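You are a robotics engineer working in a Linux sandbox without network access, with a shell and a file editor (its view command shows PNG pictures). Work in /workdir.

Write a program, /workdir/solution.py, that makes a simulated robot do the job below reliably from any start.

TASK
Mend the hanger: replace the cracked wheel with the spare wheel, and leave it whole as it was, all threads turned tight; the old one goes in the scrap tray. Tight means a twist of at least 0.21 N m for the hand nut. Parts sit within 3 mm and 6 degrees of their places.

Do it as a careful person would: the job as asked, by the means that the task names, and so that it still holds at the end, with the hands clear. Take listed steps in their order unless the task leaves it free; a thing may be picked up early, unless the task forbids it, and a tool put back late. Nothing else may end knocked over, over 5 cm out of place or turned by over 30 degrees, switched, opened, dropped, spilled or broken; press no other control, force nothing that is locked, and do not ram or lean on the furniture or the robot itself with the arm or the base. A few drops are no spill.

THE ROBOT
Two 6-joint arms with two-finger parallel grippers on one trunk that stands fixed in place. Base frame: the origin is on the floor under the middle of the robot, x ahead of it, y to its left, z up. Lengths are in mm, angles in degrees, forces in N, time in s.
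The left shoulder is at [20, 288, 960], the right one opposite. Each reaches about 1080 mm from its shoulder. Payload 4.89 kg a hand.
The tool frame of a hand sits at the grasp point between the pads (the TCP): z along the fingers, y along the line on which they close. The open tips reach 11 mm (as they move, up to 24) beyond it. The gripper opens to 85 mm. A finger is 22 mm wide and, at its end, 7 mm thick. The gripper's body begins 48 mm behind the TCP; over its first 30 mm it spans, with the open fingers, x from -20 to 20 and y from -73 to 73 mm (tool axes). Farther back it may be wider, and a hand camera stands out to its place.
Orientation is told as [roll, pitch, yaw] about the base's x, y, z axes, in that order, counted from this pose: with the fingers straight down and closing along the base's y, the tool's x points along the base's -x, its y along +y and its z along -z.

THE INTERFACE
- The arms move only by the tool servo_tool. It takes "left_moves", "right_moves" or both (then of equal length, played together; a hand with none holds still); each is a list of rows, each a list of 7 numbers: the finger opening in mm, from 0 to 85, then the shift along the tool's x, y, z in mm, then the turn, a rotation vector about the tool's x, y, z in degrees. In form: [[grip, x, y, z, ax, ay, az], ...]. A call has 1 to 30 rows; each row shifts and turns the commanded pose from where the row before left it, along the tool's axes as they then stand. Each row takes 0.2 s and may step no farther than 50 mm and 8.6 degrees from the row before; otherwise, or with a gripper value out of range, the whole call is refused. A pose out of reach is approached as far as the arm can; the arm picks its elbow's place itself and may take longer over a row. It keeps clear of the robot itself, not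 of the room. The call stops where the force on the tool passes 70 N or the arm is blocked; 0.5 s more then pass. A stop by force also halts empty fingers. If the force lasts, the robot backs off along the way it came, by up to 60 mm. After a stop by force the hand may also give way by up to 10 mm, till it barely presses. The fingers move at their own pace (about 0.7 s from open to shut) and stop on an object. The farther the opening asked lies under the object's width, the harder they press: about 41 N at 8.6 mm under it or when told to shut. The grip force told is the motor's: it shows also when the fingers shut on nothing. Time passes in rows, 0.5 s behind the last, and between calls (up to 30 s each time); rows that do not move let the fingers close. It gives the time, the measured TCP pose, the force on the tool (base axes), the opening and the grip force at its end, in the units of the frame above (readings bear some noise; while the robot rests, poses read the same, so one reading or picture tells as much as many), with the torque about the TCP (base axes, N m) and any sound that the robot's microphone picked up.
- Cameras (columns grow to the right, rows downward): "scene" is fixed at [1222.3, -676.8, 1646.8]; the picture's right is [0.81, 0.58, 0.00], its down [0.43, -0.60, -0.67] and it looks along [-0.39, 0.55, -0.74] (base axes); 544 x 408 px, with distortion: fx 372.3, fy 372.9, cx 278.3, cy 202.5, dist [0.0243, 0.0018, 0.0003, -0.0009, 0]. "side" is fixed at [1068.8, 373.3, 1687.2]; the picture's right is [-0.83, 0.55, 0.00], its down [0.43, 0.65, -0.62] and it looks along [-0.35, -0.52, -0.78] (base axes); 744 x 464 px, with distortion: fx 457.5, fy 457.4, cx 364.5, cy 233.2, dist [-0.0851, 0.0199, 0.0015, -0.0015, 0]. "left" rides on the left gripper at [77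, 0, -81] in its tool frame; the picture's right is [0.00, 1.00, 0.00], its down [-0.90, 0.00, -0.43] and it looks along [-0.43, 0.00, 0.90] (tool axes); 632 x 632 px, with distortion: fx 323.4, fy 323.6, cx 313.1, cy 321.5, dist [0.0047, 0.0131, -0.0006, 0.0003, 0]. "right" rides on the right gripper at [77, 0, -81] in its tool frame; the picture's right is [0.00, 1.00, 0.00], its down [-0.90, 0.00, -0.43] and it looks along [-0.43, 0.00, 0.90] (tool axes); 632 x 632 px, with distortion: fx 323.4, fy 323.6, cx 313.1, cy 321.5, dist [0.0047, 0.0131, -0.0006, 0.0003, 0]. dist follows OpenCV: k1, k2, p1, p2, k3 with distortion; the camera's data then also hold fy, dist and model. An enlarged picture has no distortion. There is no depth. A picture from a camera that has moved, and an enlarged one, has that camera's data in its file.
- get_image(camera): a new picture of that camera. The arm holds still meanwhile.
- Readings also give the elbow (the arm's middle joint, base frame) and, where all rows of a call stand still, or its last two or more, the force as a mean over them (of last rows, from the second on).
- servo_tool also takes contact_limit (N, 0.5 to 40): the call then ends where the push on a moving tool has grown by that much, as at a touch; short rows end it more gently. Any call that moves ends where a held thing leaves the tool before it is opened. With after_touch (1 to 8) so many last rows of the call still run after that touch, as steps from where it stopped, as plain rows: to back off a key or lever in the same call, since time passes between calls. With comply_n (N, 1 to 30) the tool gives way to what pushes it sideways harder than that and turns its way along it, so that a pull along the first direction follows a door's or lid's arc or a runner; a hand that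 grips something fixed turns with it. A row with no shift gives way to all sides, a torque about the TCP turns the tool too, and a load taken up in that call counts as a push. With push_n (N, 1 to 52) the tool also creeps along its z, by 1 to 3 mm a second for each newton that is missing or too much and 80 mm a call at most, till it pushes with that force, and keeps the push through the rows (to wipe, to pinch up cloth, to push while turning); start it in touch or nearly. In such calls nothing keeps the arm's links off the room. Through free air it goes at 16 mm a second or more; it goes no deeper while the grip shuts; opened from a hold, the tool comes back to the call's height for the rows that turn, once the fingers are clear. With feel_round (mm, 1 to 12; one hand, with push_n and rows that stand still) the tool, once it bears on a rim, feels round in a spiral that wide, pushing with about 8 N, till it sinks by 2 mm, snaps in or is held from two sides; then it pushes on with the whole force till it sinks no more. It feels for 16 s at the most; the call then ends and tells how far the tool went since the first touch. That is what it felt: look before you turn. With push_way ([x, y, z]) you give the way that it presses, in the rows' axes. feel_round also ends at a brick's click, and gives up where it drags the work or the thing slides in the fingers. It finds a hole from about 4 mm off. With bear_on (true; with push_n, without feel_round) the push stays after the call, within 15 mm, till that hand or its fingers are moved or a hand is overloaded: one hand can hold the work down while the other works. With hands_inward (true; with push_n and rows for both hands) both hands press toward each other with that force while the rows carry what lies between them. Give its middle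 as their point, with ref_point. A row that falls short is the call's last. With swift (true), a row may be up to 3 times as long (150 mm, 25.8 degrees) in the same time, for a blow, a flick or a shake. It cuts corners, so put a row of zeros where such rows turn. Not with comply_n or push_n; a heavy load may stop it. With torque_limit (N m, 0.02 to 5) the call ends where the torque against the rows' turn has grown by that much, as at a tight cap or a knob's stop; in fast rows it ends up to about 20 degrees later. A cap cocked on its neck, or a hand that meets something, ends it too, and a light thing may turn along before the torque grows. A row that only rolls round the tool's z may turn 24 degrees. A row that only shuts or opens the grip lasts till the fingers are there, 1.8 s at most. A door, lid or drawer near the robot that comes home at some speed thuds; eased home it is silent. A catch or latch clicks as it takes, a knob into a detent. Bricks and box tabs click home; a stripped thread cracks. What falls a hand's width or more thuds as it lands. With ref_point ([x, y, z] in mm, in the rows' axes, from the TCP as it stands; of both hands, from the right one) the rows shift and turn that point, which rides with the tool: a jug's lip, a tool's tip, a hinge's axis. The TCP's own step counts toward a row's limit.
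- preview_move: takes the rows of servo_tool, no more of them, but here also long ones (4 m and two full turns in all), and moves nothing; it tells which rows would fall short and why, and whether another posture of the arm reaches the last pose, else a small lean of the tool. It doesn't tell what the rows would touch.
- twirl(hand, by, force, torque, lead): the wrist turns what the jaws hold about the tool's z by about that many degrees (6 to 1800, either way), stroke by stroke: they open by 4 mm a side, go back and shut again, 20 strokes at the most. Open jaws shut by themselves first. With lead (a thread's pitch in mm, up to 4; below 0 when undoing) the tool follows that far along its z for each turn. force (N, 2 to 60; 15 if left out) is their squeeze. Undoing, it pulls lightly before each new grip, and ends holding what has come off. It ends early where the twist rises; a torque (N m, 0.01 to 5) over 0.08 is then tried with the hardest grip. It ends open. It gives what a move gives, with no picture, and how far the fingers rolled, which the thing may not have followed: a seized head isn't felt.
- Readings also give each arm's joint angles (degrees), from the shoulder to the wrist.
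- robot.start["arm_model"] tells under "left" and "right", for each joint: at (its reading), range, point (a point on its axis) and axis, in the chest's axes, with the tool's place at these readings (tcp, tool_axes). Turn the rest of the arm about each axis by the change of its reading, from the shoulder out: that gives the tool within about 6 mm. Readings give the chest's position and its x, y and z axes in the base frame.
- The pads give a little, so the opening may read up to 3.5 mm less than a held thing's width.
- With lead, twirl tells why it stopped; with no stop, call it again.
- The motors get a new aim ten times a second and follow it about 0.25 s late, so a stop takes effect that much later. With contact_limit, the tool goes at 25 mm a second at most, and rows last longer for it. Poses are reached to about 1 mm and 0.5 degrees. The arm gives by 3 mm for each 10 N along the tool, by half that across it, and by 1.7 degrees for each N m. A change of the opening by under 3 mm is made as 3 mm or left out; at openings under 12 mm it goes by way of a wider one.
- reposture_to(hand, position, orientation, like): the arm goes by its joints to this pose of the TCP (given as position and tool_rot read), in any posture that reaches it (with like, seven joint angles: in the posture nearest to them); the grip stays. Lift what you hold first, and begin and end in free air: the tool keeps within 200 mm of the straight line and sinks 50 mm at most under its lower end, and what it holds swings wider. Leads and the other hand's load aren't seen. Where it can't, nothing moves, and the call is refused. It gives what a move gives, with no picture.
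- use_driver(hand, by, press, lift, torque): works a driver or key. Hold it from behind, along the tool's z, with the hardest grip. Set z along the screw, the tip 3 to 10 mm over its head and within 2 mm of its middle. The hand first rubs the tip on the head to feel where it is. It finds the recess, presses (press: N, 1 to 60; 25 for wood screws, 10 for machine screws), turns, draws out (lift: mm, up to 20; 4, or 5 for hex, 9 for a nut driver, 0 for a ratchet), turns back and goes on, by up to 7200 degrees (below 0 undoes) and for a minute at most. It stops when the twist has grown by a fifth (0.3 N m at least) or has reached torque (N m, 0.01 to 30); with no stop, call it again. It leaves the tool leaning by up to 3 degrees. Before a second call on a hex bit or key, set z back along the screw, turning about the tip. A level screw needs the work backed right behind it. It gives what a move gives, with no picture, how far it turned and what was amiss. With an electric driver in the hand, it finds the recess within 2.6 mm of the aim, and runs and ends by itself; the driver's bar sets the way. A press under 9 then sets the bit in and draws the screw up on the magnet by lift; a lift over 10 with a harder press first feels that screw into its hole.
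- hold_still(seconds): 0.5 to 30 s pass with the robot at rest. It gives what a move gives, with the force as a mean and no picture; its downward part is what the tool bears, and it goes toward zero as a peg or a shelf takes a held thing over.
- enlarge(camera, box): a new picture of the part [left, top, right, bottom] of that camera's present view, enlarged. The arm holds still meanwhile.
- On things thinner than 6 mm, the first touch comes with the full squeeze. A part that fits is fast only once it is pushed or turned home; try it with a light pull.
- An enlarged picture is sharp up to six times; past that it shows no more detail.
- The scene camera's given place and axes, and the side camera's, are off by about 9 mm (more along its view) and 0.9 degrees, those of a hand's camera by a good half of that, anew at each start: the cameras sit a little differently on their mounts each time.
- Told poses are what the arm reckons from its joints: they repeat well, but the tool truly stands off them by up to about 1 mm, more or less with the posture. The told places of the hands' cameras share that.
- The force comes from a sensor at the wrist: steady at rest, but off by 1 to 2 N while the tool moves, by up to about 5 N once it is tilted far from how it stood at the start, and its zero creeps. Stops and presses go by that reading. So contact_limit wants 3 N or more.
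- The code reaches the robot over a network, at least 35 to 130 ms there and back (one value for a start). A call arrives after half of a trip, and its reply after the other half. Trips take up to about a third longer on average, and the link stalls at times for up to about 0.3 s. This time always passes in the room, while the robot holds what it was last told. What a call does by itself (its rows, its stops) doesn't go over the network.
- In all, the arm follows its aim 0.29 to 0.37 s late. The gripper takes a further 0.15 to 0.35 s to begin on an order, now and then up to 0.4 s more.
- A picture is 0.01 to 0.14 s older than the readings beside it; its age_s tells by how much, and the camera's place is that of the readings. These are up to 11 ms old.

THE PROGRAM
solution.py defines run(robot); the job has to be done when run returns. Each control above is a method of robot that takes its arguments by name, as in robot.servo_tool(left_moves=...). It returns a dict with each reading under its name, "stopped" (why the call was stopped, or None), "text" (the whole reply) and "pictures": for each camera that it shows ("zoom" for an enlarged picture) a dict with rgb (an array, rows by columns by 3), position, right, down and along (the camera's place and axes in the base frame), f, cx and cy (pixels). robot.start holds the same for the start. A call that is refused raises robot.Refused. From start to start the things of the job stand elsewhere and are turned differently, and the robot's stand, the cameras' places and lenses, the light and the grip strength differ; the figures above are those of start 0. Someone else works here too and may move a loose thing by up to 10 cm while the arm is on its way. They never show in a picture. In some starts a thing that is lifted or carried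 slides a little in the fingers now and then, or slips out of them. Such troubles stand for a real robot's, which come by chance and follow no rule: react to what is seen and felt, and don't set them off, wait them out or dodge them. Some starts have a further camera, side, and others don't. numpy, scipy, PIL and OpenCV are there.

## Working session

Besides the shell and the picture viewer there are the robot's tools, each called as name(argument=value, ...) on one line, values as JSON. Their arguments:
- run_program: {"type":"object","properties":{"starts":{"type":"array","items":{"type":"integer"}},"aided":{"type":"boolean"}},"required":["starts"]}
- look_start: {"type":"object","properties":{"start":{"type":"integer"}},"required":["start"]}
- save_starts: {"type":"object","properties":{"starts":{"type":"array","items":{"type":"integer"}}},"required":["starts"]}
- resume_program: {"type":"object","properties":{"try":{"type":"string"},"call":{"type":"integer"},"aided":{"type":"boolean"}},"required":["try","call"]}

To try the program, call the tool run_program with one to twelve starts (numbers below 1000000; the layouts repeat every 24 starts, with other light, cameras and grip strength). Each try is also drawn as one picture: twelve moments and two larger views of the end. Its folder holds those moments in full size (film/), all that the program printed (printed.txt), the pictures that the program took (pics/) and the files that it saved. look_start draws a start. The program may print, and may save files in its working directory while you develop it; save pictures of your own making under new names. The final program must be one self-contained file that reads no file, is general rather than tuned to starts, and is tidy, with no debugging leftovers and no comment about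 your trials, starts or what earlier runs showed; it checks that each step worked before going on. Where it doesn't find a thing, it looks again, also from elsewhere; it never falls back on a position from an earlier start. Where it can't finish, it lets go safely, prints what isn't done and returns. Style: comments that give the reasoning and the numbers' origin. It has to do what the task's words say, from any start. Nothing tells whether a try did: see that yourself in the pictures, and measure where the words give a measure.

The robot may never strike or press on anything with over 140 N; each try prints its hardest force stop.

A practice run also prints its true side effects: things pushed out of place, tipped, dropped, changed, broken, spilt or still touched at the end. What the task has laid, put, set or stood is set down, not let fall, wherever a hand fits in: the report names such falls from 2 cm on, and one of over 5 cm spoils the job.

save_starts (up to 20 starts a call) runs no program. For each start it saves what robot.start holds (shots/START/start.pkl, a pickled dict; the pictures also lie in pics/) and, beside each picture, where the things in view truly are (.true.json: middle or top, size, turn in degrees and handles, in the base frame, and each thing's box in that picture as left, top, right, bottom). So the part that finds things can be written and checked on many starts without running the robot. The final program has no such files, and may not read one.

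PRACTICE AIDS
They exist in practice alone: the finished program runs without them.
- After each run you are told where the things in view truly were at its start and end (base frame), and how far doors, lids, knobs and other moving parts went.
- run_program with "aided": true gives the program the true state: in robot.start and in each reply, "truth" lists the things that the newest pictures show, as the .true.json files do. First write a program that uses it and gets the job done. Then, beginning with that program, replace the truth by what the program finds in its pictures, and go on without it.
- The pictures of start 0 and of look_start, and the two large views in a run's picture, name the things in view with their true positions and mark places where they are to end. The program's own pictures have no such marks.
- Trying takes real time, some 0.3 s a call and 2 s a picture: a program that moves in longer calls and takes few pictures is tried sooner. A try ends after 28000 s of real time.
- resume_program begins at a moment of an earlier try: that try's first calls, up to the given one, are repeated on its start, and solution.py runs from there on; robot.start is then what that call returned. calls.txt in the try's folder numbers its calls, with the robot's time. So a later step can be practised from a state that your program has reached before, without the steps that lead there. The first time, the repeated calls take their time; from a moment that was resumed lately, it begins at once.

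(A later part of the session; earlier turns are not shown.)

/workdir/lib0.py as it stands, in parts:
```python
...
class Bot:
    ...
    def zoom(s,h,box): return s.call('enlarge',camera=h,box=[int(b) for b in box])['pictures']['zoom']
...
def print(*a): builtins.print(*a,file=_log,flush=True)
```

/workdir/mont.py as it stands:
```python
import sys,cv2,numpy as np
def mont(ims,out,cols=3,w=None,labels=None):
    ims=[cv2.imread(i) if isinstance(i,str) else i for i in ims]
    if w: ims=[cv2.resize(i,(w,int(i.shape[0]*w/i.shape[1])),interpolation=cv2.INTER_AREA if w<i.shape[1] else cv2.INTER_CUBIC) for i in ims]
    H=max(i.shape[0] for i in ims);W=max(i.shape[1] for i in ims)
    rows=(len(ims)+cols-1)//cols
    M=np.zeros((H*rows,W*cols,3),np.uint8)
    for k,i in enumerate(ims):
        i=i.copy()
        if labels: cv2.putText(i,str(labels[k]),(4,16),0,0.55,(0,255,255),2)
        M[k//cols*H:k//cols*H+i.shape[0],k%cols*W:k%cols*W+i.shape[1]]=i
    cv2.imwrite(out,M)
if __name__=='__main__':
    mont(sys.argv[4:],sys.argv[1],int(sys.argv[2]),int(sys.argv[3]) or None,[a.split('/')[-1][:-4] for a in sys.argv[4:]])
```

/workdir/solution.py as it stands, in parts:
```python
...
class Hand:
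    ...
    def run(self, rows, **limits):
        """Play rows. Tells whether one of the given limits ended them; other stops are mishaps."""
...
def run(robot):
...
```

run_program(starts=[240,242,244,245,258,262,267,280,289,319,346,372])

```text
start 240: the program ran to its end; ended at 958 s after 500 calls; force stops 0; side effects: none; picture: runs/021_start240/film.png
truly, at the start (base frame, mm): hanger frame middle [796.0, -103.0, 892.0], turned -91.0 degrees; spare wheel middle [799.0, 38.0, 869.0], turned 69.0 degrees; bronze bush middle [831.0, -58.0, 881.0], turned -91.0 degrees; black collar middle [831.0, -58.0, 899.0], turned -91.0 degrees; wheel middle [829.0, -148.0, 877.0], turned -91.0 degrees; bronze bush middle [829.0, -148.0, 881.0], turned -91.0 degrees; black collar middle [829.0, -148.0, 899.0], turned -91.0 degrees; side plate middle [830.0, -103.0, 907.0], turned -91.0 degrees; hand nut middle [831.0, -58.0, 920.0], turned -91.0 degrees; hand nut middle [829.0, -148.0, 920.0], turned -91.0 degrees; cracked wheel middle [831.0, -58.0, 877.0], turned -91.0 degrees; scrap tray top [795.0, 186.0, 864.0], turned -87.0 degrees; door hanger leaflet middle [807.0, -447.0, 993.0], turned -91.0 degrees
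truly, at the end (base frame, mm): hanger frame middle [796.0, -102.0, 892.0], turned -91.0 degrees; spare wheel middle [830.0, -57.0, 877.0], turned 26.0 degrees; bronze bush middle [830.0, -57.0, 881.0], turned -91.0 degrees; black collar middle [830.0, -57.0, 899.0], turned -70.0 degrees; wheel middle [829.0, -147.0, 877.0], turned -91.0 degrees; bronze bush middle [829.0, -147.0, 881.0], turned -91.0 degrees; side plate middle [830.0, -102.0, 907.0], turned -91.0 degrees; hand nut middle [830.0, -57.0, 920.0], turned 149.0 degrees; hand nut middle [829.0, -147.0, 920.0], turned 13.0 degrees; cracked wheel middle [796.0, 186.0, 873.0], turned -7.0 degrees; scrap tray top [795.0, 186.0, 864.0], turned -87.0 degrees
truly, parts that move: left started screw slides from 0 (shut) to 22 (open) mm: 0 at the start, 0 to 0 on the way, 0 at the end; middle started screw slides from 0 (shut) to 22 (open) mm: 0 at the start, 0 to 0 on the way, 0 at the end; kitchen scale tare button slides from 0 (shut) to 2 (open) mm: -0 at the start, -0 to -0 on the way, -0 at the end; right started screw slides from 0 (shut) to 22 (open) mm: 0 at the start, 0 to 0 on the way, 0 at the end; left workbench drawer slides from 0 (shut) to 515 (open) mm: 0 at the start, 0 to 0 on the way, 0 at the end
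Mishap: the fingers missed the spare wheel.
Mishap: the spare wheel wasn't seen where it was expected.
A hand nut is tight, at 0.41 N m.
A hand nut is tight, at 0.37 N m.
The hanger is mended and the cracked wheel is in the tray.

start 242: the program ran to its end; ended at 1038 s after 543 calls; force stops 0; side effects: none; picture: runs/021_start242/film.png
truly, at the start (base frame, mm): hanger frame middle [698.0, -146.0, 892.0], turned -92.0 degrees; spare wheel middle [580.0, -109.0, 869.0], turned 13.0 degrees; bronze bush middle [733.0, -102.0, 881.0], turned -92.0 degrees; wheel middle [729.0, -192.0, 877.0], turned -92.0 degrees; bronze bush middle [729.0, -192.0, 881.0], turned -92.0 degrees; black collar middle [729.0, -192.0, 899.0], turned -92.0 degrees; side plate middle [731.0, -147.0, 907.0], turned -92.0 degrees; hand nut middle [733.0, -102.0, 920.0], turned -92.0 degrees; hand nut middle [729.0, -192.0, 920.0], turned -92.0 degrees; cracked wheel middle [733.0, -102.0, 877.0], turned -92.0 degrees; scrap tray top [662.0, 56.0, 864.0], turned -58.0 degrees; scrap tray middle [662.0, 56.0, 874.0], turned -58.0 degrees; middle started screw middle [845.0, -390.0, 917.0], slid to 0.0 (shut 0.0, open 22.0); left started screw middle [845.0, -320.0, 917.0], slid to 0.0 (shut 0.0, open 22.0); door hanger leaflet middle [665.0, -623.0, 993.0], turned -88.0 degrees; right started screw middle [845.0, -460.0, 917.0], slid to 0.0 (shut 0.0, open 22.0)
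truly, at the end (base frame, mm): hanger frame middle [700.0, -143.0, 892.0], turned -92.0 degrees; spare wheel middle [736.0, -99.0, 877.0], turned 13.0 degrees; bronze bush middle [736.0, -100.0, 881.0], turned -90.0 degrees; wheel middle [732.0, -190.0, 877.0], turned -92.0 degrees; bronze bush middle [732.0, -190.0, 881.0], turned -92.0 degrees; black collar middle [732.0, -190.0, 899.0], turned -92.0 degrees; side plate middle [734.0, -145.0, 907.0], turned -92.0 degrees; hand nut middle [736.0, -100.0, 920.0], turned 153.0 degrees; hand nut middle [732.0, -189.0, 920.0], turned 53.0 degrees; cracked wheel middle [663.0, 55.0, 873.0], turned -47.0 degrees; scrap tray top [662.0, 56.0, 864.0], turned -58.0 degrees; scrap tray middle [662.0, 56.0, 874.0], turned -58.0 degrees; kitchen scale tare button middle [829.0, -155.0, 879.0], slid to -0.0 (shut 0.0, open 2.0); screw box middle [857.0, 79.0, 903.0], turned -86.0 degrees; left started screw middle [845.0, -320.0, 917.0], slid to 0.0 (shut 0.0, open 22.0); kitchen scale middle [915.0, -100.0, 869.0], turned -90.0 degrees
truly, parts that move: middle started screw slides from 0 (shut) to 22 (open) mm: 0 at the start, 0 to 0 on the way, 0 at the end; left started screw slides from 0 (shut) to 22 (open) mm: 0 at the start, 0 to 0 on the way, 0 at the end; right started screw slides from 0 (shut) to 22 (open) mm: 0 at the start, 0 to 0 on the way, 0 at the end; driver chuck turns from 0 (shut) to 360 (open) degrees: 0 at the start, 0 to 0 on the way, 0 at the end; kitchen scale tare button slides from 0 (shut) to 2 (open) mm: -0 at the start, -0 to -0 on the way, -0 at the end; left workbench drawer slides from 0 (shut) to 515 (open) mm: 0 at the start, 0 to 0 on the way, 0 at the end
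Mishap: a part slipped out of the fingers.
Mishap: a part slipped out of the fingers.
Mishap: a part slipped out of the fingers.
A hand nut is tight, at 0.36 N m.
A hand nut is tight, at 0.36 N m.
The hanger is mended and the cracked wheel is in the tray.

start 244: the program ran to its end; ended at 924 s after 472 calls; force stops 0; side effects: none; picture: runs/021_start244/film.png
truly, at the start (base frame, mm): hanger frame middle [779.0, -133.0, 892.0], turned -81.0 degrees; spare wheel middle [776.0, 33.0, 869.0], turned 11.0 degrees; bronze bush middle [805.0, -84.0, 881.0], turned -81.0 degrees; black collar middle [805.0, -84.0, 899.0], turned -81.0 degrees; wheel middle [819.0, -173.0, 877.0], turned -81.0 degrees; bronze bush middle [819.0, -173.0, 881.0], turned -81.0 degrees; black collar middle [819.0, -173.0, 899.0], turned -81.0 degrees; side plate middle [812.0, -128.0, 907.0], turned -81.0 degrees; hand nut middle [805.0, -84.0, 920.0], turned -81.0 degrees; hand nut middle [819.0, -173.0, 920.0], turned -81.0 degrees; cracked wheel middle [805.0, -84.0, 877.0], turned -81.0 degrees; scrap tray top [809.0, 172.0, 864.0], turned -89.0 degrees; door hanger leaflet middle [815.0, -512.0, 993.0], turned -91.0 degrees; scrap tray middle [809.0, 172.0, 874.0], turned -89.0 degrees; middle started screw middle [995.0, -290.0, 917.0], slid to 0.0 (shut 0.0, open 22.0); right started screw middle [995.0, -360.0, 917.0], slid to 0.0 (shut 0.0, open 22.0)
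truly, at the end (base frame, mm): hanger frame middle [779.0, -133.0, 892.0], turned -81.0 degrees; spare wheel middle [804.0, -83.0, 877.0], turned 20.0 degrees; bronze bush middle [805.0, -84.0, 881.0], turned -82.0 degrees; black collar middle [804.0, -84.0, 899.0], turned -83.0 degrees; wheel middle [819.0, -172.0, 877.0], turned -81.0 degrees; bronze bush middle [819.0, -172.0, 881.0], turned -81.0 degrees; black collar middle [819.0, -172.0, 899.0], turned -81.0 degrees; side plate middle [811.0, -127.0, 907.0], turned -81.0 degrees; hand nut middle [805.0, -83.0, 920.0], turned 155.0 degrees; hand nut middle [819.0, -172.0, 920.0], turned 71.0 degrees; cracked wheel middle [809.0, 170.0, 873.0], turned -159.0 degrees; scrap tray top [809.0, 172.0, 864.0], turned -89.0 degrees
truly, parts that move: middle started screw slides from 0 (shut) to 22 (open) mm: 0 at the start, 0 to 0 on the way, 0 at the end; right started screw slides from 0 (shut) to 22 (open) mm: 0 at the start, 0 to 0 on the way, 0 at the end; left started screw slides from 0 (shut) to 22 (open) mm: 0 at the start, 0 to 0 on the way, 0 at the end; kitchen scale tare button slides from 0 (shut) to 2 (open) mm: -0 at the start, -0 to -0 on the way, -0 at the end; left workbench drawer slides from 0 (shut) to 515 (open) mm: 0 at the start, 0 to 0 on the way, 0 at the end
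A hand nut is tight, at 0.38 N m.
A hand nut is tight, at 0.36 N m.
The hanger is mended and the cracked wheel is in the tray.

start 245: the program ran to its end; ended at 947 s after 494 calls; force stops 0; side effects: none; picture: runs/021_start245/film.png
truly, at the start (base frame, mm): hanger frame middle [681.0, -176.0, 892.0], turned -77.0 degrees; spare wheel middle [799.0, -12.0, 869.0], turned -137.0 degrees; bronze bush middle [703.0, -124.0, 881.0], turned -77.0 degrees; black collar middle [703.0, -124.0, 899.0], turned -77.0 degrees; wheel middle [724.0, -212.0, 877.0], turned -77.0 degrees; bronze bush middle [724.0, -212.0, 881.0], turned -77.0 degrees; black collar middle [724.0, -212.0, 899.0], turned -77.0 degrees; side plate middle [714.0, -168.0, 907.0], turned -77.0 degrees; hand nut middle [703.0, -124.0, 920.0], turned -77.0 degrees; hand nut middle [724.0, -212.0, 920.0], turned -77.0 degrees; cracked wheel middle [703.0, -124.0, 877.0], turned -77.0 degrees; scrap tray top [688.0, 157.0, 864.0], turned -86.0 degrees; door hanger leaflet middle [713.0, -520.0, 993.0], turned -88.0 degrees; driver chuck middle [937.0, -488.0, 1050.0], turned to 0.0 degrees (shut 0.0, open 360.0); scrap tray middle [688.0, 157.0, 874.0], turned -86.0 degrees; right started screw middle [895.0, -360.0, 917.0], slid to 0.0 (shut 0.0, open 22.0)
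truly, at the end (base frame, mm): hanger frame middle [682.0, -178.0, 892.0], turned -75.0 degrees; spare wheel middle [702.0, -126.0, 877.0], turned -152.0 degrees; bronze bush middle [702.0, -126.0, 881.0], turned -66.0 degrees; black collar middle [702.0, -126.0, 899.0], turned -91.0 degrees; wheel middle [726.0, -213.0, 877.0], turned -75.0 degrees; bronze bush middle [726.0, -213.0, 881.0], turned -75.0 degrees; black collar middle [726.0, -213.0, 899.0], turned -75.0 degrees; side plate middle [714.0, -169.0, 907.0], turned -75.0 degrees; hand nut middle [702.0, -126.0, 920.0], turned 162.0 degrees; hand nut middle [726.0, -213.0, 920.0], turned 68.0 degrees; cracked wheel middle [689.0, 157.0, 873.0], turned -66.0 degrees; scrap tray top [688.0, 157.0, 864.0], turned -86.0 degrees; kitchen scale tare button middle [879.0, -55.0, 879.0], slid to -0.0 (shut 0.0, open 2.0); left started screw middle [895.0, -220.0, 917.0], slid to 0.0 (shut 0.0, open 22.0); scrap tray middle [688.0, 157.0, 874.0], turned -86.0 degrees; middle started screw middle [895.0, -290.0, 917.0], slid to 0.0 (shut 0.0, open 22.0)
truly, parts that move: driver chuck turns from 0 (shut) to 360 (open) degrees: 0 at the start, 0 to 0 on the way, 0 at the end; right started screw slides from 0 (shut) to 22 (open) mm: 0 at the start, 0 to 0 on the way, 0 at the end; middle started screw slides from 0 (shut) to 22 (open) mm: 0 at the start, 0 to 0 on the way, 0 at the end; left started screw slides from 0 (shut) to 22 (open) mm: 0 at the start, 0 to 0 on the way, 0 at the end; kitchen scale tare button slides from 0 (shut) to 2 (open) mm: -0 at the start, -0 to -0 on the way, -0 at the end; left workbench drawer slides from 0 (shut) to 515 (open) mm: 0 at the start, 0 to 0 on the way, 0 at the end
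Mishap: the fingers missed the collar.
Mishap: the collar wasn't seen where it was expected.
A hand nut is tight, at 0.38 N m.
A hand nut is tight, at 0.37 N m.
The hanger is mended and the cracked wheel is in the tray.

start 258: the program ran to its end; ended at 881 s after 472 calls; force stops 0; side effects: none; picture: runs/021_start258/film.png
truly, at the start (base frame, mm): hanger frame middle [690.0, -119.0, 892.0], turned -93.0 degrees; spare wheel middle [627.0, 43.0, 869.0], turned 74.0 degrees; bronze bush middle [726.0, -76.0, 881.0], turned -93.0 degrees; black collar middle [726.0, -76.0, 899.0], turned -93.0 degrees; wheel middle [721.0, -166.0, 877.0], turned -93.0 degrees; bronze bush middle [721.0, -166.0, 881.0], turned -93.0 degrees; side plate middle [723.0, -121.0, 907.0], turned -93.0 degrees; hand nut middle [726.0, -76.0, 920.0], turned -93.0 degrees; hand nut middle [721.0, -166.0, 920.0], turned -93.0 degrees; cracked wheel middle [726.0, -76.0, 877.0], turned -93.0 degrees; scrap tray top [773.0, 70.0, 864.0], turned -19.0 degrees; door hanger leaflet middle [714.0, -479.0, 993.0], turned -94.0 degrees; right started screw middle [895.0, -310.0, 917.0], slid to 0.0 (shut 0.0, open 22.0); scrap tray middle [773.0, 70.0, 874.0], turned -19.0 degrees; middle started screw middle [895.0, -240.0, 917.0], slid to 0.0 (shut 0.0, open 22.0); thick screw middle [865.0, -440.0, 863.0], turned -70.0 degrees
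truly, at the end (base frame, mm): hanger frame middle [692.0, -119.0, 892.0], turned -93.0 degrees; spare wheel middle [728.0, -77.0, 877.0], turned 91.0 degrees; bronze bush middle [728.0, -76.0, 881.0], turned -93.0 degrees; black collar middle [728.0, -77.0, 899.0], turned -54.0 degrees; wheel middle [723.0, -166.0, 877.0], turned -93.0 degrees; bronze bush middle [723.0, -166.0, 881.0], turned -93.0 degrees; side plate middle [726.0, -122.0, 907.0], turned -93.0 degrees; hand nut middle [728.0, -76.0, 920.0], turned 104.0 degrees; hand nut middle [723.0, -166.0, 920.0], turned 9.0 degrees; cracked wheel middle [774.0, 70.0, 873.0], turned -99.0 degrees; scrap tray top [773.0, 70.0, 864.0], turned -19.0 degrees; left started screw middle [895.0, -170.0, 917.0], slid to 0.0 (shut 0.0, open 22.0); scrap tray middle [773.0, 70.0, 874.0], turned -19.0 degrees; kitchen scale tare button middle [879.0, -5.0, 879.0], slid to -0.0 (shut 0.0, open 2.0); middle started screw middle [895.0, -240.0, 917.0], slid to 0.0 (shut 0.0, open 22.0)
truly, parts that move: right started screw slides from 0 (shut) to 22 (open) mm: 0 at the start, 0 to 0 on the way, 0 at the end; middle started screw slides from 0 (shut) to 22 (open) mm: 0 at the start, 0 to 0 on the way, 0 at the end; left started screw slides from 0 (shut) to 22 (open) mm: 0 at the start, 0 to 0 on the way, 0 at the end; kitchen scale tare button slides from 0 (shut) to 2 (open) mm: -0 at the start, -0 to -0 on the way, -0 at the end; left workbench drawer slides from 0 (shut) to 515 (open) mm: 0 at the start, 0 to 0 on the way, 0 at the end
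A hand nut is tight, at 0.39 N m.
A hand nut is tight, at 0.36 N m.
The hanger is mended and the cracked wheel is in the tray.

start 262: the program ran to its end; ended at 902 s after 470 calls; force stops 0; side effects: none; picture: runs/021_start262/film.png
truly, at the start (base frame, mm): hanger frame middle [688.0, -111.0, 892.0], turned -93.0 degrees; spare wheel middle [630.0, 19.0, 869.0], turned 10.0 degrees; bronze bush middle [724.0, -68.0, 881.0], turned -93.0 degrees; black collar middle [724.0, -68.0, 899.0], turned -93.0 degrees; wheel middle [719.0, -158.0, 877.0], turned -93.0 degrees; bronze bush middle [719.0, -158.0, 881.0], turned -93.0 degrees; black collar middle [719.0, -158.0, 899.0], turned -93.0 degrees; side plate middle [722.0, -113.0, 907.0], turned -93.0 degrees; hand nut middle [724.0, -68.0, 920.0], turned -93.0 degrees; hand nut middle [719.0, -158.0, 920.0], turned -93.0 degrees; cracked wheel middle [724.0, -68.0, 877.0], turned -93.0 degrees; scrap tray top [722.0, 202.0, 864.0], turned -79.0 degrees; scrap tray middle [722.0, 202.0, 874.0], turned -79.0 degrees; door hanger leaflet middle [669.0, -461.0, 993.0], turned -94.0 degrees; middle started screw middle [845.0, -240.0, 917.0], slid to 0.0 (shut 0.0, open 22.0); left started screw middle [845.0, -170.0, 917.0], slid to 0.0 (shut 0.0, open 22.0)
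truly, at the end (base frame, mm): hanger frame middle [691.0, -110.0, 892.0], turned -92.0 degrees; spare wheel middle [726.0, -66.0, 877.0], turned 28.0 degrees; bronze bush middle [726.0, -66.0, 881.0], turned -80.0 degrees; black collar middle [726.0, -67.0, 899.0], turned -92.0 degrees; wheel middle [723.0, -156.0, 877.0], turned -92.0 degrees; bronze bush middle [723.0, -156.0, 881.0], turned -92.0 degrees; black collar middle [723.0, -156.0, 899.0], turned -92.0 degrees; side plate middle [725.0, -111.0, 907.0], turned -92.0 degrees; hand nut middle [726.0, -66.0, 920.0], turned 98.0 degrees; hand nut middle [723.0, -156.0, 920.0], turned 11.0 degrees; cracked wheel middle [722.0, 203.0, 873.0], turned -69.0 degrees; scrap tray top [721.0, 202.0, 864.0], turned -79.0 degrees; left started screw middle [845.0, -170.0, 917.0], slid to 0.0 (shut 0.0, open 22.0); kitchen scale tare button middle [829.0, -5.0, 879.0], slid to -0.0 (shut 0.0, open 2.0); middle started screw middle [845.0, -240.0, 917.0], slid to 0.0 (shut 0.0, open 22.0); right started screw middle [845.0, -310.0, 917.0], slid to 0.0 (shut 0.0, open 22.0)
truly, parts that move: middle started screw slides from 0 (shut) to 22 (open) mm: 0 at the start, 0 to 0 on the way, 0 at the end; left started screw slides from 0 (shut) to 22 (open) mm: 0 at the start, 0 to 0 on the way, 0 at the end; driver chuck turns from 0 (shut) to 360 (open) degrees: 0 at the start, 0 to 0 on the way, 0 at the end; kitchen scale tare button slides from 0 (shut) to 2 (open) mm: -0 at the start, -0 to -0 on the way, -0 at the end; right started screw slides from 0 (shut) to 22 (open) mm: 0 at the start, 0 to 0 on the way, 0 at the end
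A hand nut is tight, at 0.36 N m.
A hand nut is tight, at 0.36 N m.
The hanger is mended and the cracked wheel is in the tray.

start 267: the program ran to its end; ended at 868 s after 453 calls; force stops 0; side effects: none; picture: runs/021_start267/film.png
truly, at the start (base frame, mm): hanger frame middle [782.0, -71.0, 892.0], turned -95.0 degrees; spare wheel middle [866.0, -268.0, 869.0], turned -54.0 degrees; bronze bush middle [819.0, -29.0, 881.0], turned -95.0 degrees; black collar middle [819.0, -29.0, 899.0], turned -95.0 degrees; wheel middle [812.0, -119.0, 877.0], turned -95.0 degrees; bronze bush middle [812.0, -119.0, 881.0], turned -95.0 degrees; black collar middle [812.0, -119.0, 899.0], turned -95.0 degrees; side plate middle [815.0, -74.0, 907.0], turned -95.0 degrees; hand nut middle [819.0, -29.0, 920.0], turned -95.0 degrees; hand nut middle [812.0, -119.0, 920.0], turned -95.0 degrees; cracked wheel middle [819.0, -29.0, 877.0], turned -95.0 degrees; scrap tray top [883.0, 116.0, 864.0], turned -90.0 degrees
truly, at the end (base frame, mm): hanger frame middle [783.0, -74.0, 892.0], turned -95.0 degrees; spare wheel middle [820.0, -32.0, 877.0], turned -59.0 degrees; bronze bush middle [820.0, -32.0, 881.0], turned -94.0 degrees; black collar middle [820.0, -33.0, 899.0], turned -85.0 degrees; wheel middle [812.0, -122.0, 877.0], turned -95.0 degrees; bronze bush middle [812.0, -122.0, 881.0], turned -95.0 degrees; black collar middle [812.0, -122.0, 899.0], turned -95.0 degrees; side plate middle [816.0, -77.0, 907.0], turned -95.0 degrees; hand nut middle [820.0, -32.0, 920.0], turned 96.0 degrees; hand nut middle [812.0, -122.0, 920.0], turned 6.0 degrees; cracked wheel middle [884.0, 115.0, 873.0], turned -10.0 degrees;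 scrap tray top [883.0, 116.0, 864.0], turned -90.0 degrees
truly, parts that move: kitchen scale tare button slides from 0 (shut) to 2 (open) mm: -0 at the start, -0 to -0 on the way, -0 at the end; left workbench drawer slides from 0 (shut) to 515 (open) mm: 0 at the start, 0 to 0 on the way, 0 at the end; middle started screw slides from 0 (shut) to 22 (open) mm: 0 at the start, 0 to 0 on the way, 0 at the end
A hand nut is tight, at 0.36 N m.
A hand nut is tight, at 0.41 N m.
The hanger is mended and the cracked wheel is in the tray.

start 280: the program ran to its end; ended at 891 s after 476 calls; force stops 0; side effects: none; picture: runs/021_start280/film.png
truly, at the start (base frame, mm): hanger frame middle [822.0, -77.0, 892.0], turned -83.0 degrees; spare wheel middle [877.0, -211.0, 869.0], turned 164.0 degrees; bronze bush middle [850.0, -28.0, 881.0], turned -83.0 degrees; wheel middle [861.0, -118.0, 877.0], turned -83.0 degrees; bronze bush middle [861.0, -118.0, 881.0], turned -83.0 degrees; black collar middle [861.0, -118.0, 899.0], turned -83.0 degrees; side plate middle [855.0, -73.0, 907.0], turned -83.0 degrees; hand nut middle [850.0, -28.0, 920.0], turned -83.0 degrees; hand nut middle [861.0, -118.0, 920.0], turned -83.0 degrees; cracked wheel middle [850.0, -28.0, 877.0], turned -83.0 degrees; scrap tray top [862.0, 175.0, 864.0], turned 117.0 degrees; door hanger leaflet middle [812.0, -480.0, 993.0], turned -90.0 degrees; middle started screw middle [995.0, -240.0, 917.0], slid to 0.0 (shut 0.0, open 22.0); left started screw middle [995.0, -170.0, 917.0], slid to 0.0 (shut 0.0, open 22.0); right started screw middle [995.0, -310.0, 917.0], slid to 0.0 (shut 0.0, open 22.0)
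truly, at the end (base frame, mm): hanger frame middle [825.0, -74.0, 892.0], turned -88.0 degrees; spare wheel middle [856.0, -28.0, 877.0], turned 156.0 degrees; bronze bush middle [856.0, -28.0, 881.0], turned -99.0 degrees; wheel middle [860.0, -118.0, 877.0], turned -88.0 degrees; bronze bush middle [860.0, -118.0, 881.0], turned -88.0 degrees; side plate middle [858.0, -72.0, 907.0], turned -88.0 degrees; hand nut middle [856.0, -28.0, 920.0], turned 109.0 degrees; hand nut middle [860.0, -118.0, 920.0], turned 17.0 degrees; cracked wheel middle [863.0, 175.0, 873.0], turned -3.0 degrees; scrap tray top [862.0, 175.0, 864.0], turned 117.0 degrees
truly, parts that move: middle started screw slides from 0 (shut) to 22 (open) mm: 0 at the start, 0 to 0 on the way, 0 at the end; left started screw slides from 0 (shut) to 22 (open) mm: 0 at the start, 0 to 0 on the way, 0 at the end; right started screw slides from 0 (shut) to 22 (open) mm: 0 at the start, 0 to 0 on the way, 0 at the end; kitchen scale tare button slides from 0 (shut) to 2 (open) mm: -0 at the start, -0 to -0 on the way, -0 at the end; left workbench drawer slides from 0 (shut) to 515 (open) mm: 0 at the start, 0 to 0 on the way, 0 at the end
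A hand nut is tight, at 0.36 N m.
A hand nut is tight, at 0.36 N m.
The hanger is mended and the cracked wheel is in the tray.

start 289: the program ran to its end; ended at 957 s after 503 calls; force stops 0; side effects: none; picture: runs/021_start289/film.png
truly, at the start (base frame, mm): hanger frame middle [759.0, -71.0, 892.0], turned -99.0 degrees; spare wheel middle [812.0, 77.0, 869.0], turned 158.0 degrees; bronze bush middle [799.0, -32.0, 881.0], turned -99.0 degrees; black collar middle [799.0, -32.0, 899.0], turned -99.0 degrees; wheel middle [785.0, -121.0, 877.0], turned -99.0 degrees; bronze bush middle [785.0, -121.0, 881.0], turned -99.0 degrees; black collar middle [785.0, -121.0, 899.0], turned -99.0 degrees; side plate middle [792.0, -76.0, 907.0], turned -99.0 degrees; hand nut middle [799.0, -32.0, 920.0], turned -99.0 degrees; hand nut middle [785.0, -121.0, 920.0], turned -99.0 degrees; cracked wheel middle [799.0, -32.0, 877.0], turned -99.0 degrees; scrap tray top [788.0, 268.0, 864.0], turned -82.0 degrees; door hanger leaflet middle [759.0, -404.0, 993.0], turned -91.0 degrees; scrap tray middle [788.0, 268.0, 874.0], turned -82.0 degrees; screw box middle [957.0, 278.0, 903.0], turned -86.0 degrees
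truly, at the end (base frame, mm): hanger frame middle [761.0, -71.0, 892.0], turned -99.0 degrees; spare wheel middle [801.0, -32.0, 877.0], turned 160.0 degrees; bronze bush middle [801.0, -32.0, 881.0], turned -98.0 degrees; black collar middle [801.0, -32.0, 899.0], turned -118.0 degrees; wheel middle [786.0, -121.0, 877.0], turned -99.0 degrees; bronze bush middle [787.0, -121.0, 881.0], turned -99.0 degrees; black collar middle [786.0, -121.0, 899.0], turned -99.0 degrees; side plate middle [794.0, -77.0, 907.0], turned -99.0 degrees; hand nut middle [801.0, -32.0, 920.0], turned 95.0 degrees; hand nut middle [787.0, -121.0, 920.0], turned 125.0 degrees; cracked wheel middle [787.0, 267.0, 873.0], turned -12.0 degrees; scrap tray top [788.0, 268.0, 864.0], turned -82.0 degrees; left started screw middle [945.0, -120.0, 917.0], slid to 0.0 (shut 0.0, open 22.0); middle started screw middle [945.0, -190.0, 917.0], slid to 0.0 (shut 0.0, open 22.0); door hanger leaflet middle [759.0, -404.0, 993.0], turned -91.0 degrees
truly, parts that move: driver chuck turns from 0 (shut) to 360 (open) degrees: 0 at the start, 0 to 0 on the way, 0 at the end; left started screw slides from 0 (shut) to 22 (open) mm: 0 at the start, 0 to 0 on the way, 0 at the end; middle started screw slides from 0 (shut) to 22 (open) mm: 0 at the start, 0 to 0 on the way, 0 at the end; kitchen scale tare button slides from 0 (shut) to 2 (open) mm: -0 at the start, -0 to -0 on the way, -0 at the end; right started screw slides from 0 (shut) to 22 (open) mm: 0 at the start, 0 to 0 on the way, 0 at the end
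A hand nut is tight, at 0.39 N m.
A hand nut is tight, at 0.40 N m.
The hanger is mended and the cracked wheel is in the tray.

start 319: the program ran to its end; ended at 899 s after 462 calls; force stops 0; side effects: none; picture: runs/021_start319/film.png
truly, at the start (base frame, mm): hanger frame middle [813.0, -260.0, 892.0], turned -84.0 degrees; spare wheel middle [824.0, -117.0, 869.0], turned 70.0 degrees; bronze bush middle [842.0, -211.0, 881.0], turned -84.0 degrees; wheel middle [851.0, -301.0, 877.0], turned -84.0 degrees; bronze bush middle [851.0, -301.0, 881.0], turned -84.0 degrees; black collar middle [851.0, -301.0, 899.0], turned -84.0 degrees; side plate middle [846.0, -256.0, 907.0], turned -84.0 degrees; hand nut middle [842.0, -211.0, 920.0], turned -84.0 degrees; hand nut middle [851.0, -301.0, 920.0], turned -84.0 degrees; cracked wheel middle [842.0, -211.0, 877.0], turned -84.0 degrees; scrap tray top [842.0, 39.0, 864.0], turned -85.0 degrees; door hanger leaflet middle [826.0, -643.0, 993.0], turned -89.0 degrees; middle started screw middle [995.0, -390.0, 917.0], slid to 0.0 (shut 0.0, open 22.0); right started screw middle [995.0, -460.0, 917.0], slid to 0.0 (shut 0.0, open 22.0); left started screw middle [995.0, -320.0, 917.0], slid to 0.0 (shut 0.0, open 22.0); driver chuck middle [1037.0, -588.0, 1050.0], turned to 0.0 degrees (shut 0.0, open 360.0)
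truly, at the end (base frame, mm): hanger frame middle [813.0, -259.0, 892.0], turned -83.0 degrees; spare wheel middle [841.0, -210.0, 877.0], turned -14.0 degrees; bronze bush middle [841.0, -210.0, 881.0], turned -84.0 degrees; wheel middle [851.0, -299.0, 877.0], turned -84.0 degrees; bronze bush middle [851.0, -299.0, 881.0], turned -84.0 degrees; black collar middle [851.0, -299.0, 899.0], turned -84.0 degrees; side plate middle [847.0, -255.0, 907.0], turned -83.0 degrees; hand nut middle [841.0, -210.0, 920.0], turned 53.0 degrees; hand nut middle [852.0, -300.0, 920.0], turned 163.0 degrees; cracked wheel middle [840.0, 41.0, 873.0], turned -65.0 degrees; scrap tray top [842.0, 39.0, 864.0], turned -85.0 degrees; scrap tray middle [842.0, 39.0, 874.0], turned -85.0 degrees
truly, parts that move: middle started screw slides from 0 (shut) to 22 (open) mm: 0 at the start, 0 to 0 on the way, 0 at the end; right started screw slides from 0 (shut) to 22 (open) mm: 0 at the start, 0 to 0 on the way, 0 at the end; left started screw slides from 0 (shut) to 22 (open) mm: 0 at the start, 0 to 0 on the way, 0 at the end; driver chuck turns from 0 (shut) to 360 (open) degrees: 0 at the start, 0 to 0 on the way, 0 at the end; kitchen scale tare button slides from 0 (shut) to 2 (open) mm: -0 at the start, -0 to -0 on the way, -0 at the end; left workbench drawer slides from 0 (shut) to 515 (open) mm: 0 at the start, 0 to 0 on the way, 0 at the end
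A hand nut is tight, at 0.37 N m.
A hand nut is tight, at 0.36 N m.
The hanger is mended and the cracked wheel is in the tray.

start 346: the program ran to its end; ended at 910 s after 459 calls; force stops 0; side effects: none; picture: runs/021_start346/film.png
truly, at the start (base frame, mm): hanger frame middle [806.0, -155.0, 892.0], turned -108.0 degrees; spare wheel middle [897.0, 7.0, 869.0], turned -166.0 degrees; bronze bush middle [852.0, -123.0, 881.0], turned -108.0 degrees; black collar middle [852.0, -123.0, 899.0], turned -108.0 degrees; wheel middle [824.0, -208.0, 877.0], turned -108.0 degrees; bronze bush middle [824.0, -208.0, 881.0], turned -108.0 degrees; black collar middle [824.0, -208.0, 899.0], turned -108.0 degrees; side plate middle [838.0, -165.0, 907.0], turned -108.0 degrees; hand nut middle [852.0, -123.0, 920.0], turned -108.0 degrees; hand nut middle [824.0, -208.0, 920.0], turned -108.0 degrees; cracked wheel middle [852.0, -123.0, 877.0], turned -108.0 degrees; scrap tray top [781.0, 141.0, 864.0], turned -67.0 degrees; scrap tray middle [781.0, 141.0, 874.0], turned -67.0 degrees; door hanger leaflet middle [825.0, -560.0, 993.0], turned -92.0 degrees
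truly, at the end (base frame, mm): hanger frame middle [807.0, -154.0, 892.0], turned -108.0 degrees; spare wheel middle [853.0, -122.0, 877.0], turned 147.0 degrees; bronze bush middle [853.0, -122.0, 881.0], turned -108.0 degrees; black collar middle [853.0, -122.0, 899.0], turned -108.0 degrees; wheel middle [825.0, -207.0, 877.0], turned -108.0 degrees; bronze bush middle [825.0, -207.0, 881.0], turned -108.0 degrees; black collar middle [825.0, -207.0, 899.0], turned -108.0 degrees; side plate middle [839.0, -164.0, 907.0], turned -108.0 degrees; hand nut middle [853.0, -122.0, 920.0], turned -2.0 degrees; hand nut middle [825.0, -207.0, 920.0], turned 42.0 degrees; cracked wheel middle [781.0, 141.0, 873.0], turned -76.0 degrees; scrap tray top [781.0, 141.0, 864.0], turned -67.0 degrees; scrap tray middle [781.0, 141.0, 874.0], turned -67.0 degrees
truly, parts that move: left started screw slides from 0 (shut) to 22 (open) mm: 0 at the start, 0 to 0 on the way, 0 at the end; middle started screw slides from 0 (shut) to 22 (open) mm: 0 at the start, 0 to 0 on the way, 0 at the end; kitchen scale tare button slides from 0 (shut) to 2 (open) mm: -0 at the start, -0 to -0 on the way, -0 at the end; right started screw slides from 0 (shut) to 22 (open) mm: 0 at the start, 0 to 0 on the way, 0 at the end; left workbench drawer slides from 0 (shut) to 515 (open) mm: 0 at the start, 0 to 0 on the way, 0 at the end; driver chuck turns from 0 (shut) to 360 (open) degrees: 0 at the start, 0 to 0 on the way, 0 at the end
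A hand nut is tight, at 0.36 N m.
A hand nut is tight, at 0.46 N m.
The hanger is mended and the cracked wheel is in the tray.

start 372: the program ran to its end; ended at 901 s after 471 calls; force stops 0; side effects: none; picture: runs/021_start372/film.png
truly, at the start (base frame, mm): hanger frame middle [780.0, -212.0, 892.0], turned -74.0 degrees; spare wheel middle [753.0, -61.0, 869.0], turned 155.0 degrees; bronze bush middle [800.0, -160.0, 881.0], turned -74.0 degrees; black collar middle [800.0, -160.0, 899.0], turned -74.0 degrees; wheel middle [825.0, -246.0, 877.0], turned -74.0 degrees; bronze bush middle [825.0, -246.0, 881.0], turned -74.0 degrees; black collar middle [825.0, -246.0, 899.0], turned -74.0 degrees; side plate middle [812.0, -203.0, 907.0], turned -74.0 degrees; hand nut middle [800.0, -160.0, 920.0], turned -74.0 degrees; hand nut middle [825.0, -246.0, 920.0], turned -74.0 degrees; cracked wheel middle [800.0, -160.0, 877.0], turned -74.0 degrees; scrap tray top [798.0, 71.0, 864.0], turned -107.0 degrees; door hanger leaflet middle [776.0, -527.0, 993.0], turned -88.0 degrees; scrap tray middle [798.0, 71.0, 874.0], turned -107.0 degrees; middle started screw middle [945.0, -340.0, 917.0], slid to 0.0 (shut 0.0, open 22.0); right started screw middle [945.0, -410.0, 917.0], slid to 0.0 (shut 0.0, open 22.0)
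truly, at the end (base frame, mm): hanger frame middle [780.0, -210.0, 892.0], turned -73.0 degrees; spare wheel middle [798.0, -157.0, 877.0], turned 132.0 degrees; bronze bush middle [799.0, -157.0, 881.0], turned -73.0 degrees; black collar middle [799.0, -157.0, 899.0], turned -23.0 degrees; wheel middle [825.0, -243.0, 877.0], turned -73.0 degrees; bronze bush middle [825.0, -243.0, 881.0], turned -73.0 degrees; black collar middle [825.0, -243.0, 899.0], turned -73.0 degrees; side plate middle [812.0, -201.0, 907.0], turned -73.0 degrees; hand nut middle [799.0, -157.0, 920.0], turned 28.0 degrees; hand nut middle [825.0, -243.0, 920.0], turned 173.0 degrees; cracked wheel middle [798.0, 72.0, 873.0], turned 13.0 degrees; scrap tray top [798.0, 71.0, 864.0], turned -107.0 degrees; scrap tray middle [798.0, 71.0, 874.0], turned -107.0 degrees; kitchen scale tare button middle [929.0, -105.0, 879.0], slid to -0.0 (shut 0.0, open 2.0)
truly, parts that move: middle started screw slides from 0 (shut) to 22 (open) mm: 0 at the start, 0 to 0 on the way, 0 at the end; right started screw slides from 0 (shut) to 22 (open) mm: 0 at the start, 0 to 0 on the way, 0 at the end; left started screw slides from 0 (shut) to 22 (open) mm: 0 at the start, 0 to 0 on the way, 0 at the end; kitchen scale tare button slides from 0 (shut) to 2 (open) mm: -0 at the start, -0 to -0 on the way, -0 at the end; left workbench drawer slides from 0 (shut) to 515 (open) mm: 0 at the start, 0 to 0 on the way, 0 at the end
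A hand nut is tight, at 0.37 N m.
A hand nut is tight, at 0.46 N m.
The hanger is mended and the cracked wheel is in the tray.
```

View /workdir/runs/021_start280/film.png

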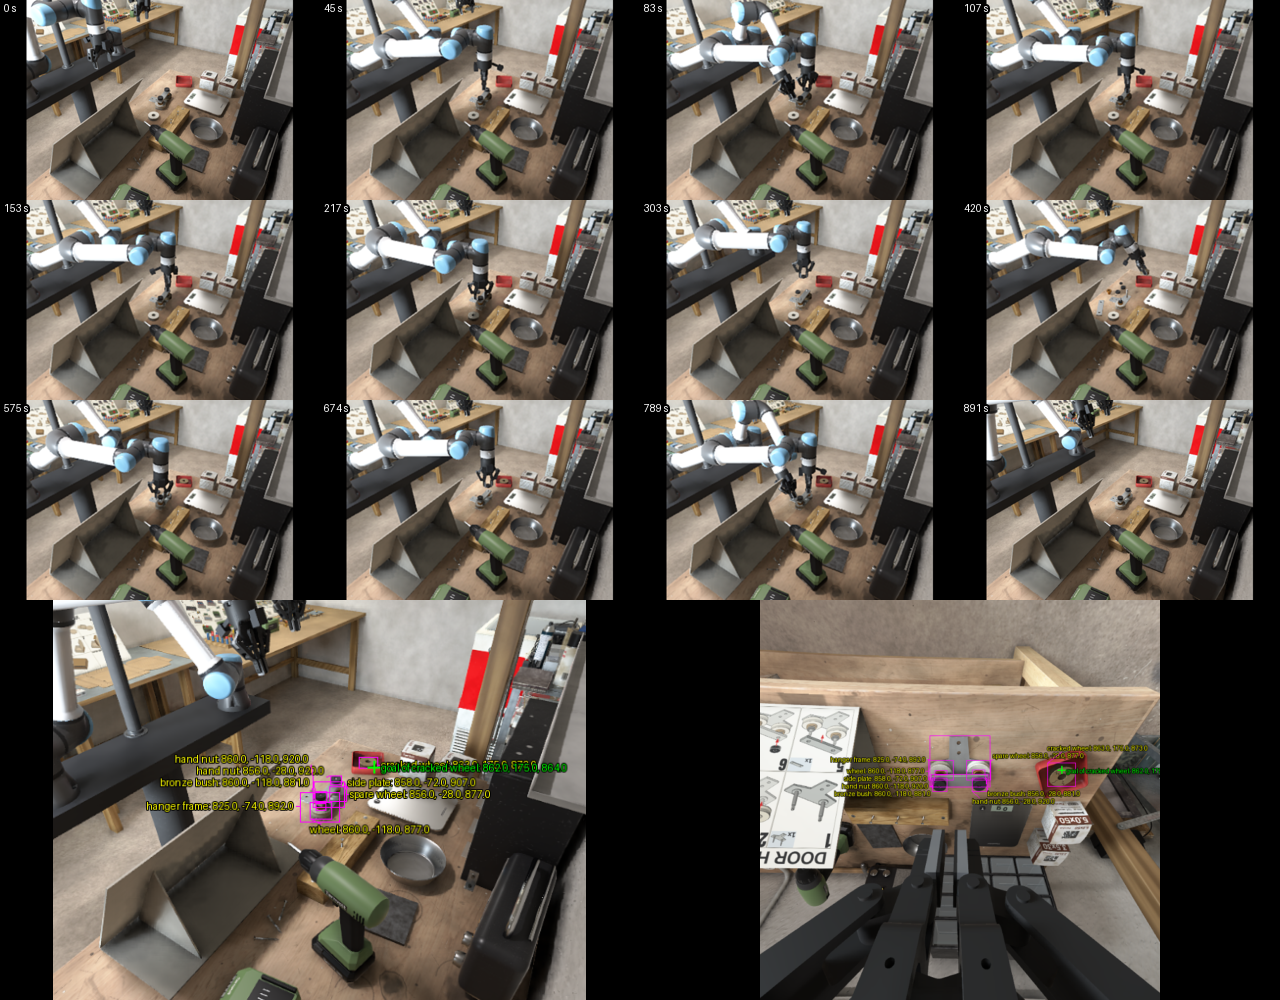

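```bash
cd /workdir && cp solution.py final_v5.py && cp -r src src_v5; ls runs/021_start280/film; python3 mont.py /tmp/m.png 4 380 $(for s in 240 242 244 245 258 262 267 280 289 319 346 372; do ls runs/021_start$s/pics/*zoom.png | tail -1; done)
```

```text
00_0s.png
01_45s.png
02_83s.png
03_107s.png
04_153s.png
05_217s.png
06_303s.png
07_420s.png
08_575s.png
09_674s.png
10_789s.png
11_891s.png
```

View /tmp/m.png

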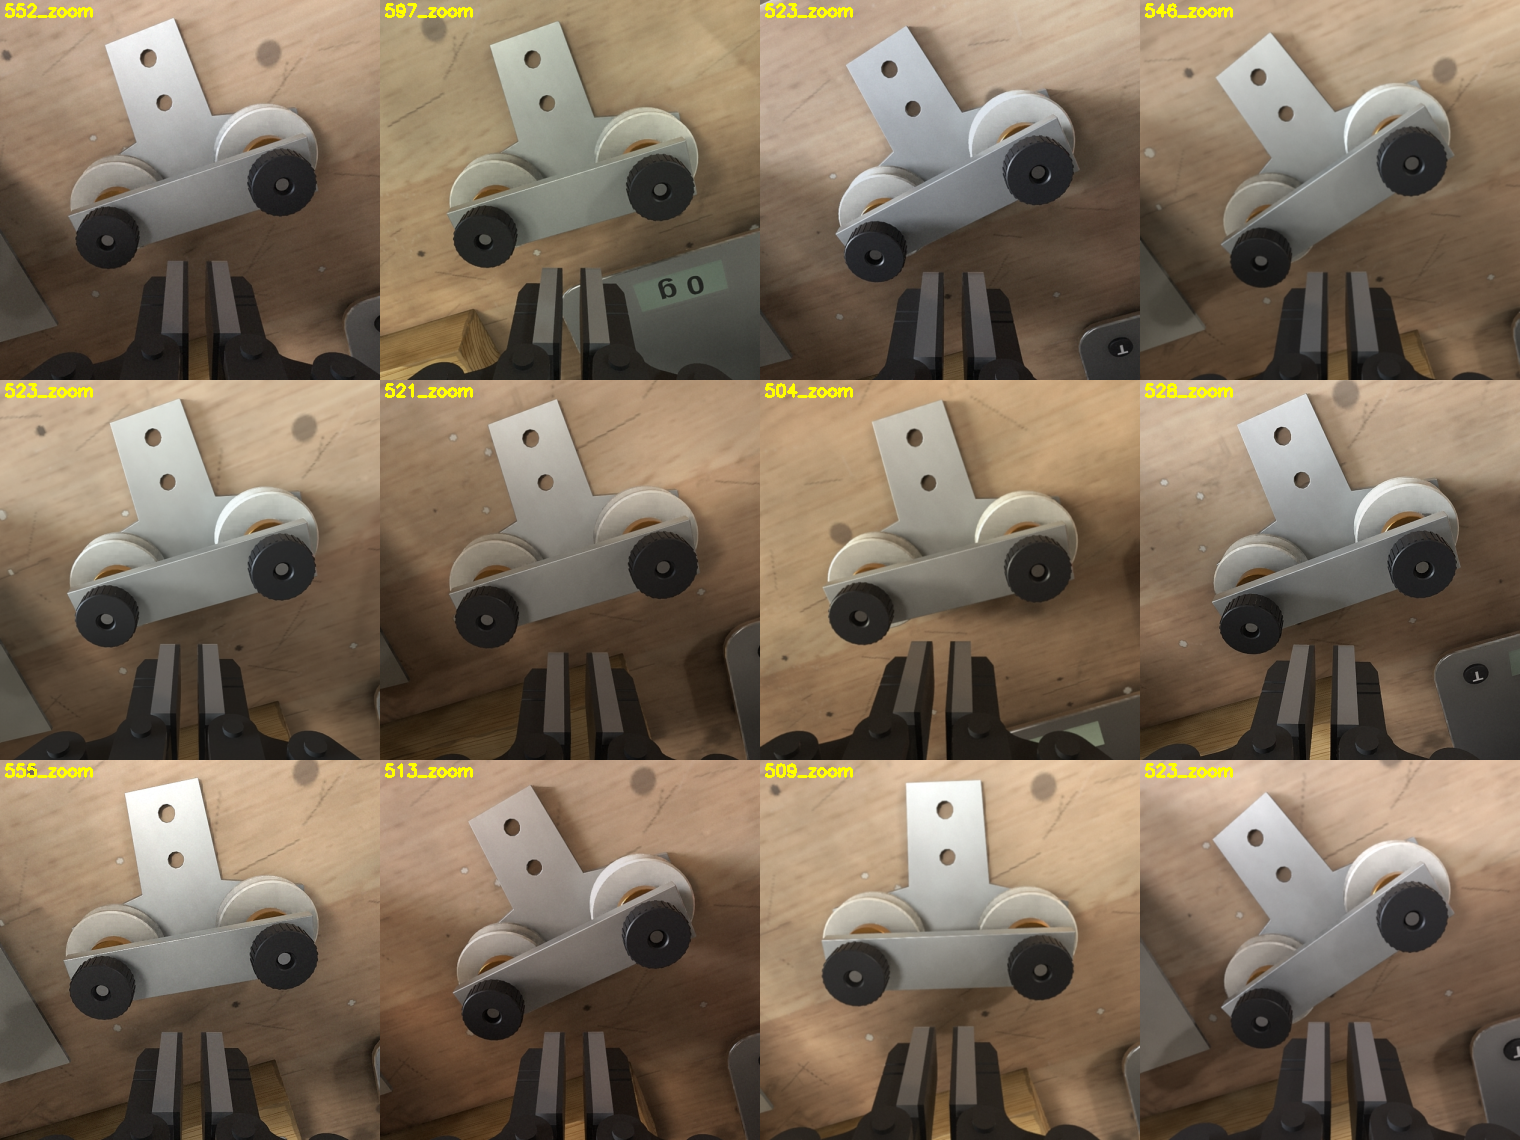

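```bash
cd /workdir && python3 - <<'EOF'
import glob,os,subprocess
fs=[]
for s in (242,280,319):
    z=sorted(glob.glob(f'runs/021_start{s}/pics/*zoom.png')); fs.append(z[-18])
for s in (242,240,245):
    a=sorted(f for f in glob.glob(f'runs/021_start{s}/pics/*.png') if int(os.path.basename(f)[:3])>60)
    for i in range(1,len(a)):
        if 'zoom' in a[i] and 'right' in a[i-1]:
            if s!=242: fs+= [a[i-5],a[i-4]]
            fs.append(a[i])
print(*fs,sep='\n'); subprocess.run(['python3','mont.py','/tmp/m.png','3','380',*fs])
EOF
cmp solution.py final_v5.py && echo same
```

```text
runs/021_start242/pics/390_zoom.png
runs/021_start280/pics/322_zoom.png
runs/021_start319/pics/317_zoom.png
runs/021_start242/pics/222_zoom.png
runs/021_start242/pics/253_zoom.png
runs/021_start242/pics/386_zoom.png
runs/021_start240/pics/260_zoom.png
runs/021_start240/pics/274_zoom.png
runs/021_start240/pics/285_zoom.png
runs/021_start245/pics/299_zoom.png
runs/021_start245/pics/313_zoom.png
runs/021_start245/pics/324_zoom.png
same
```

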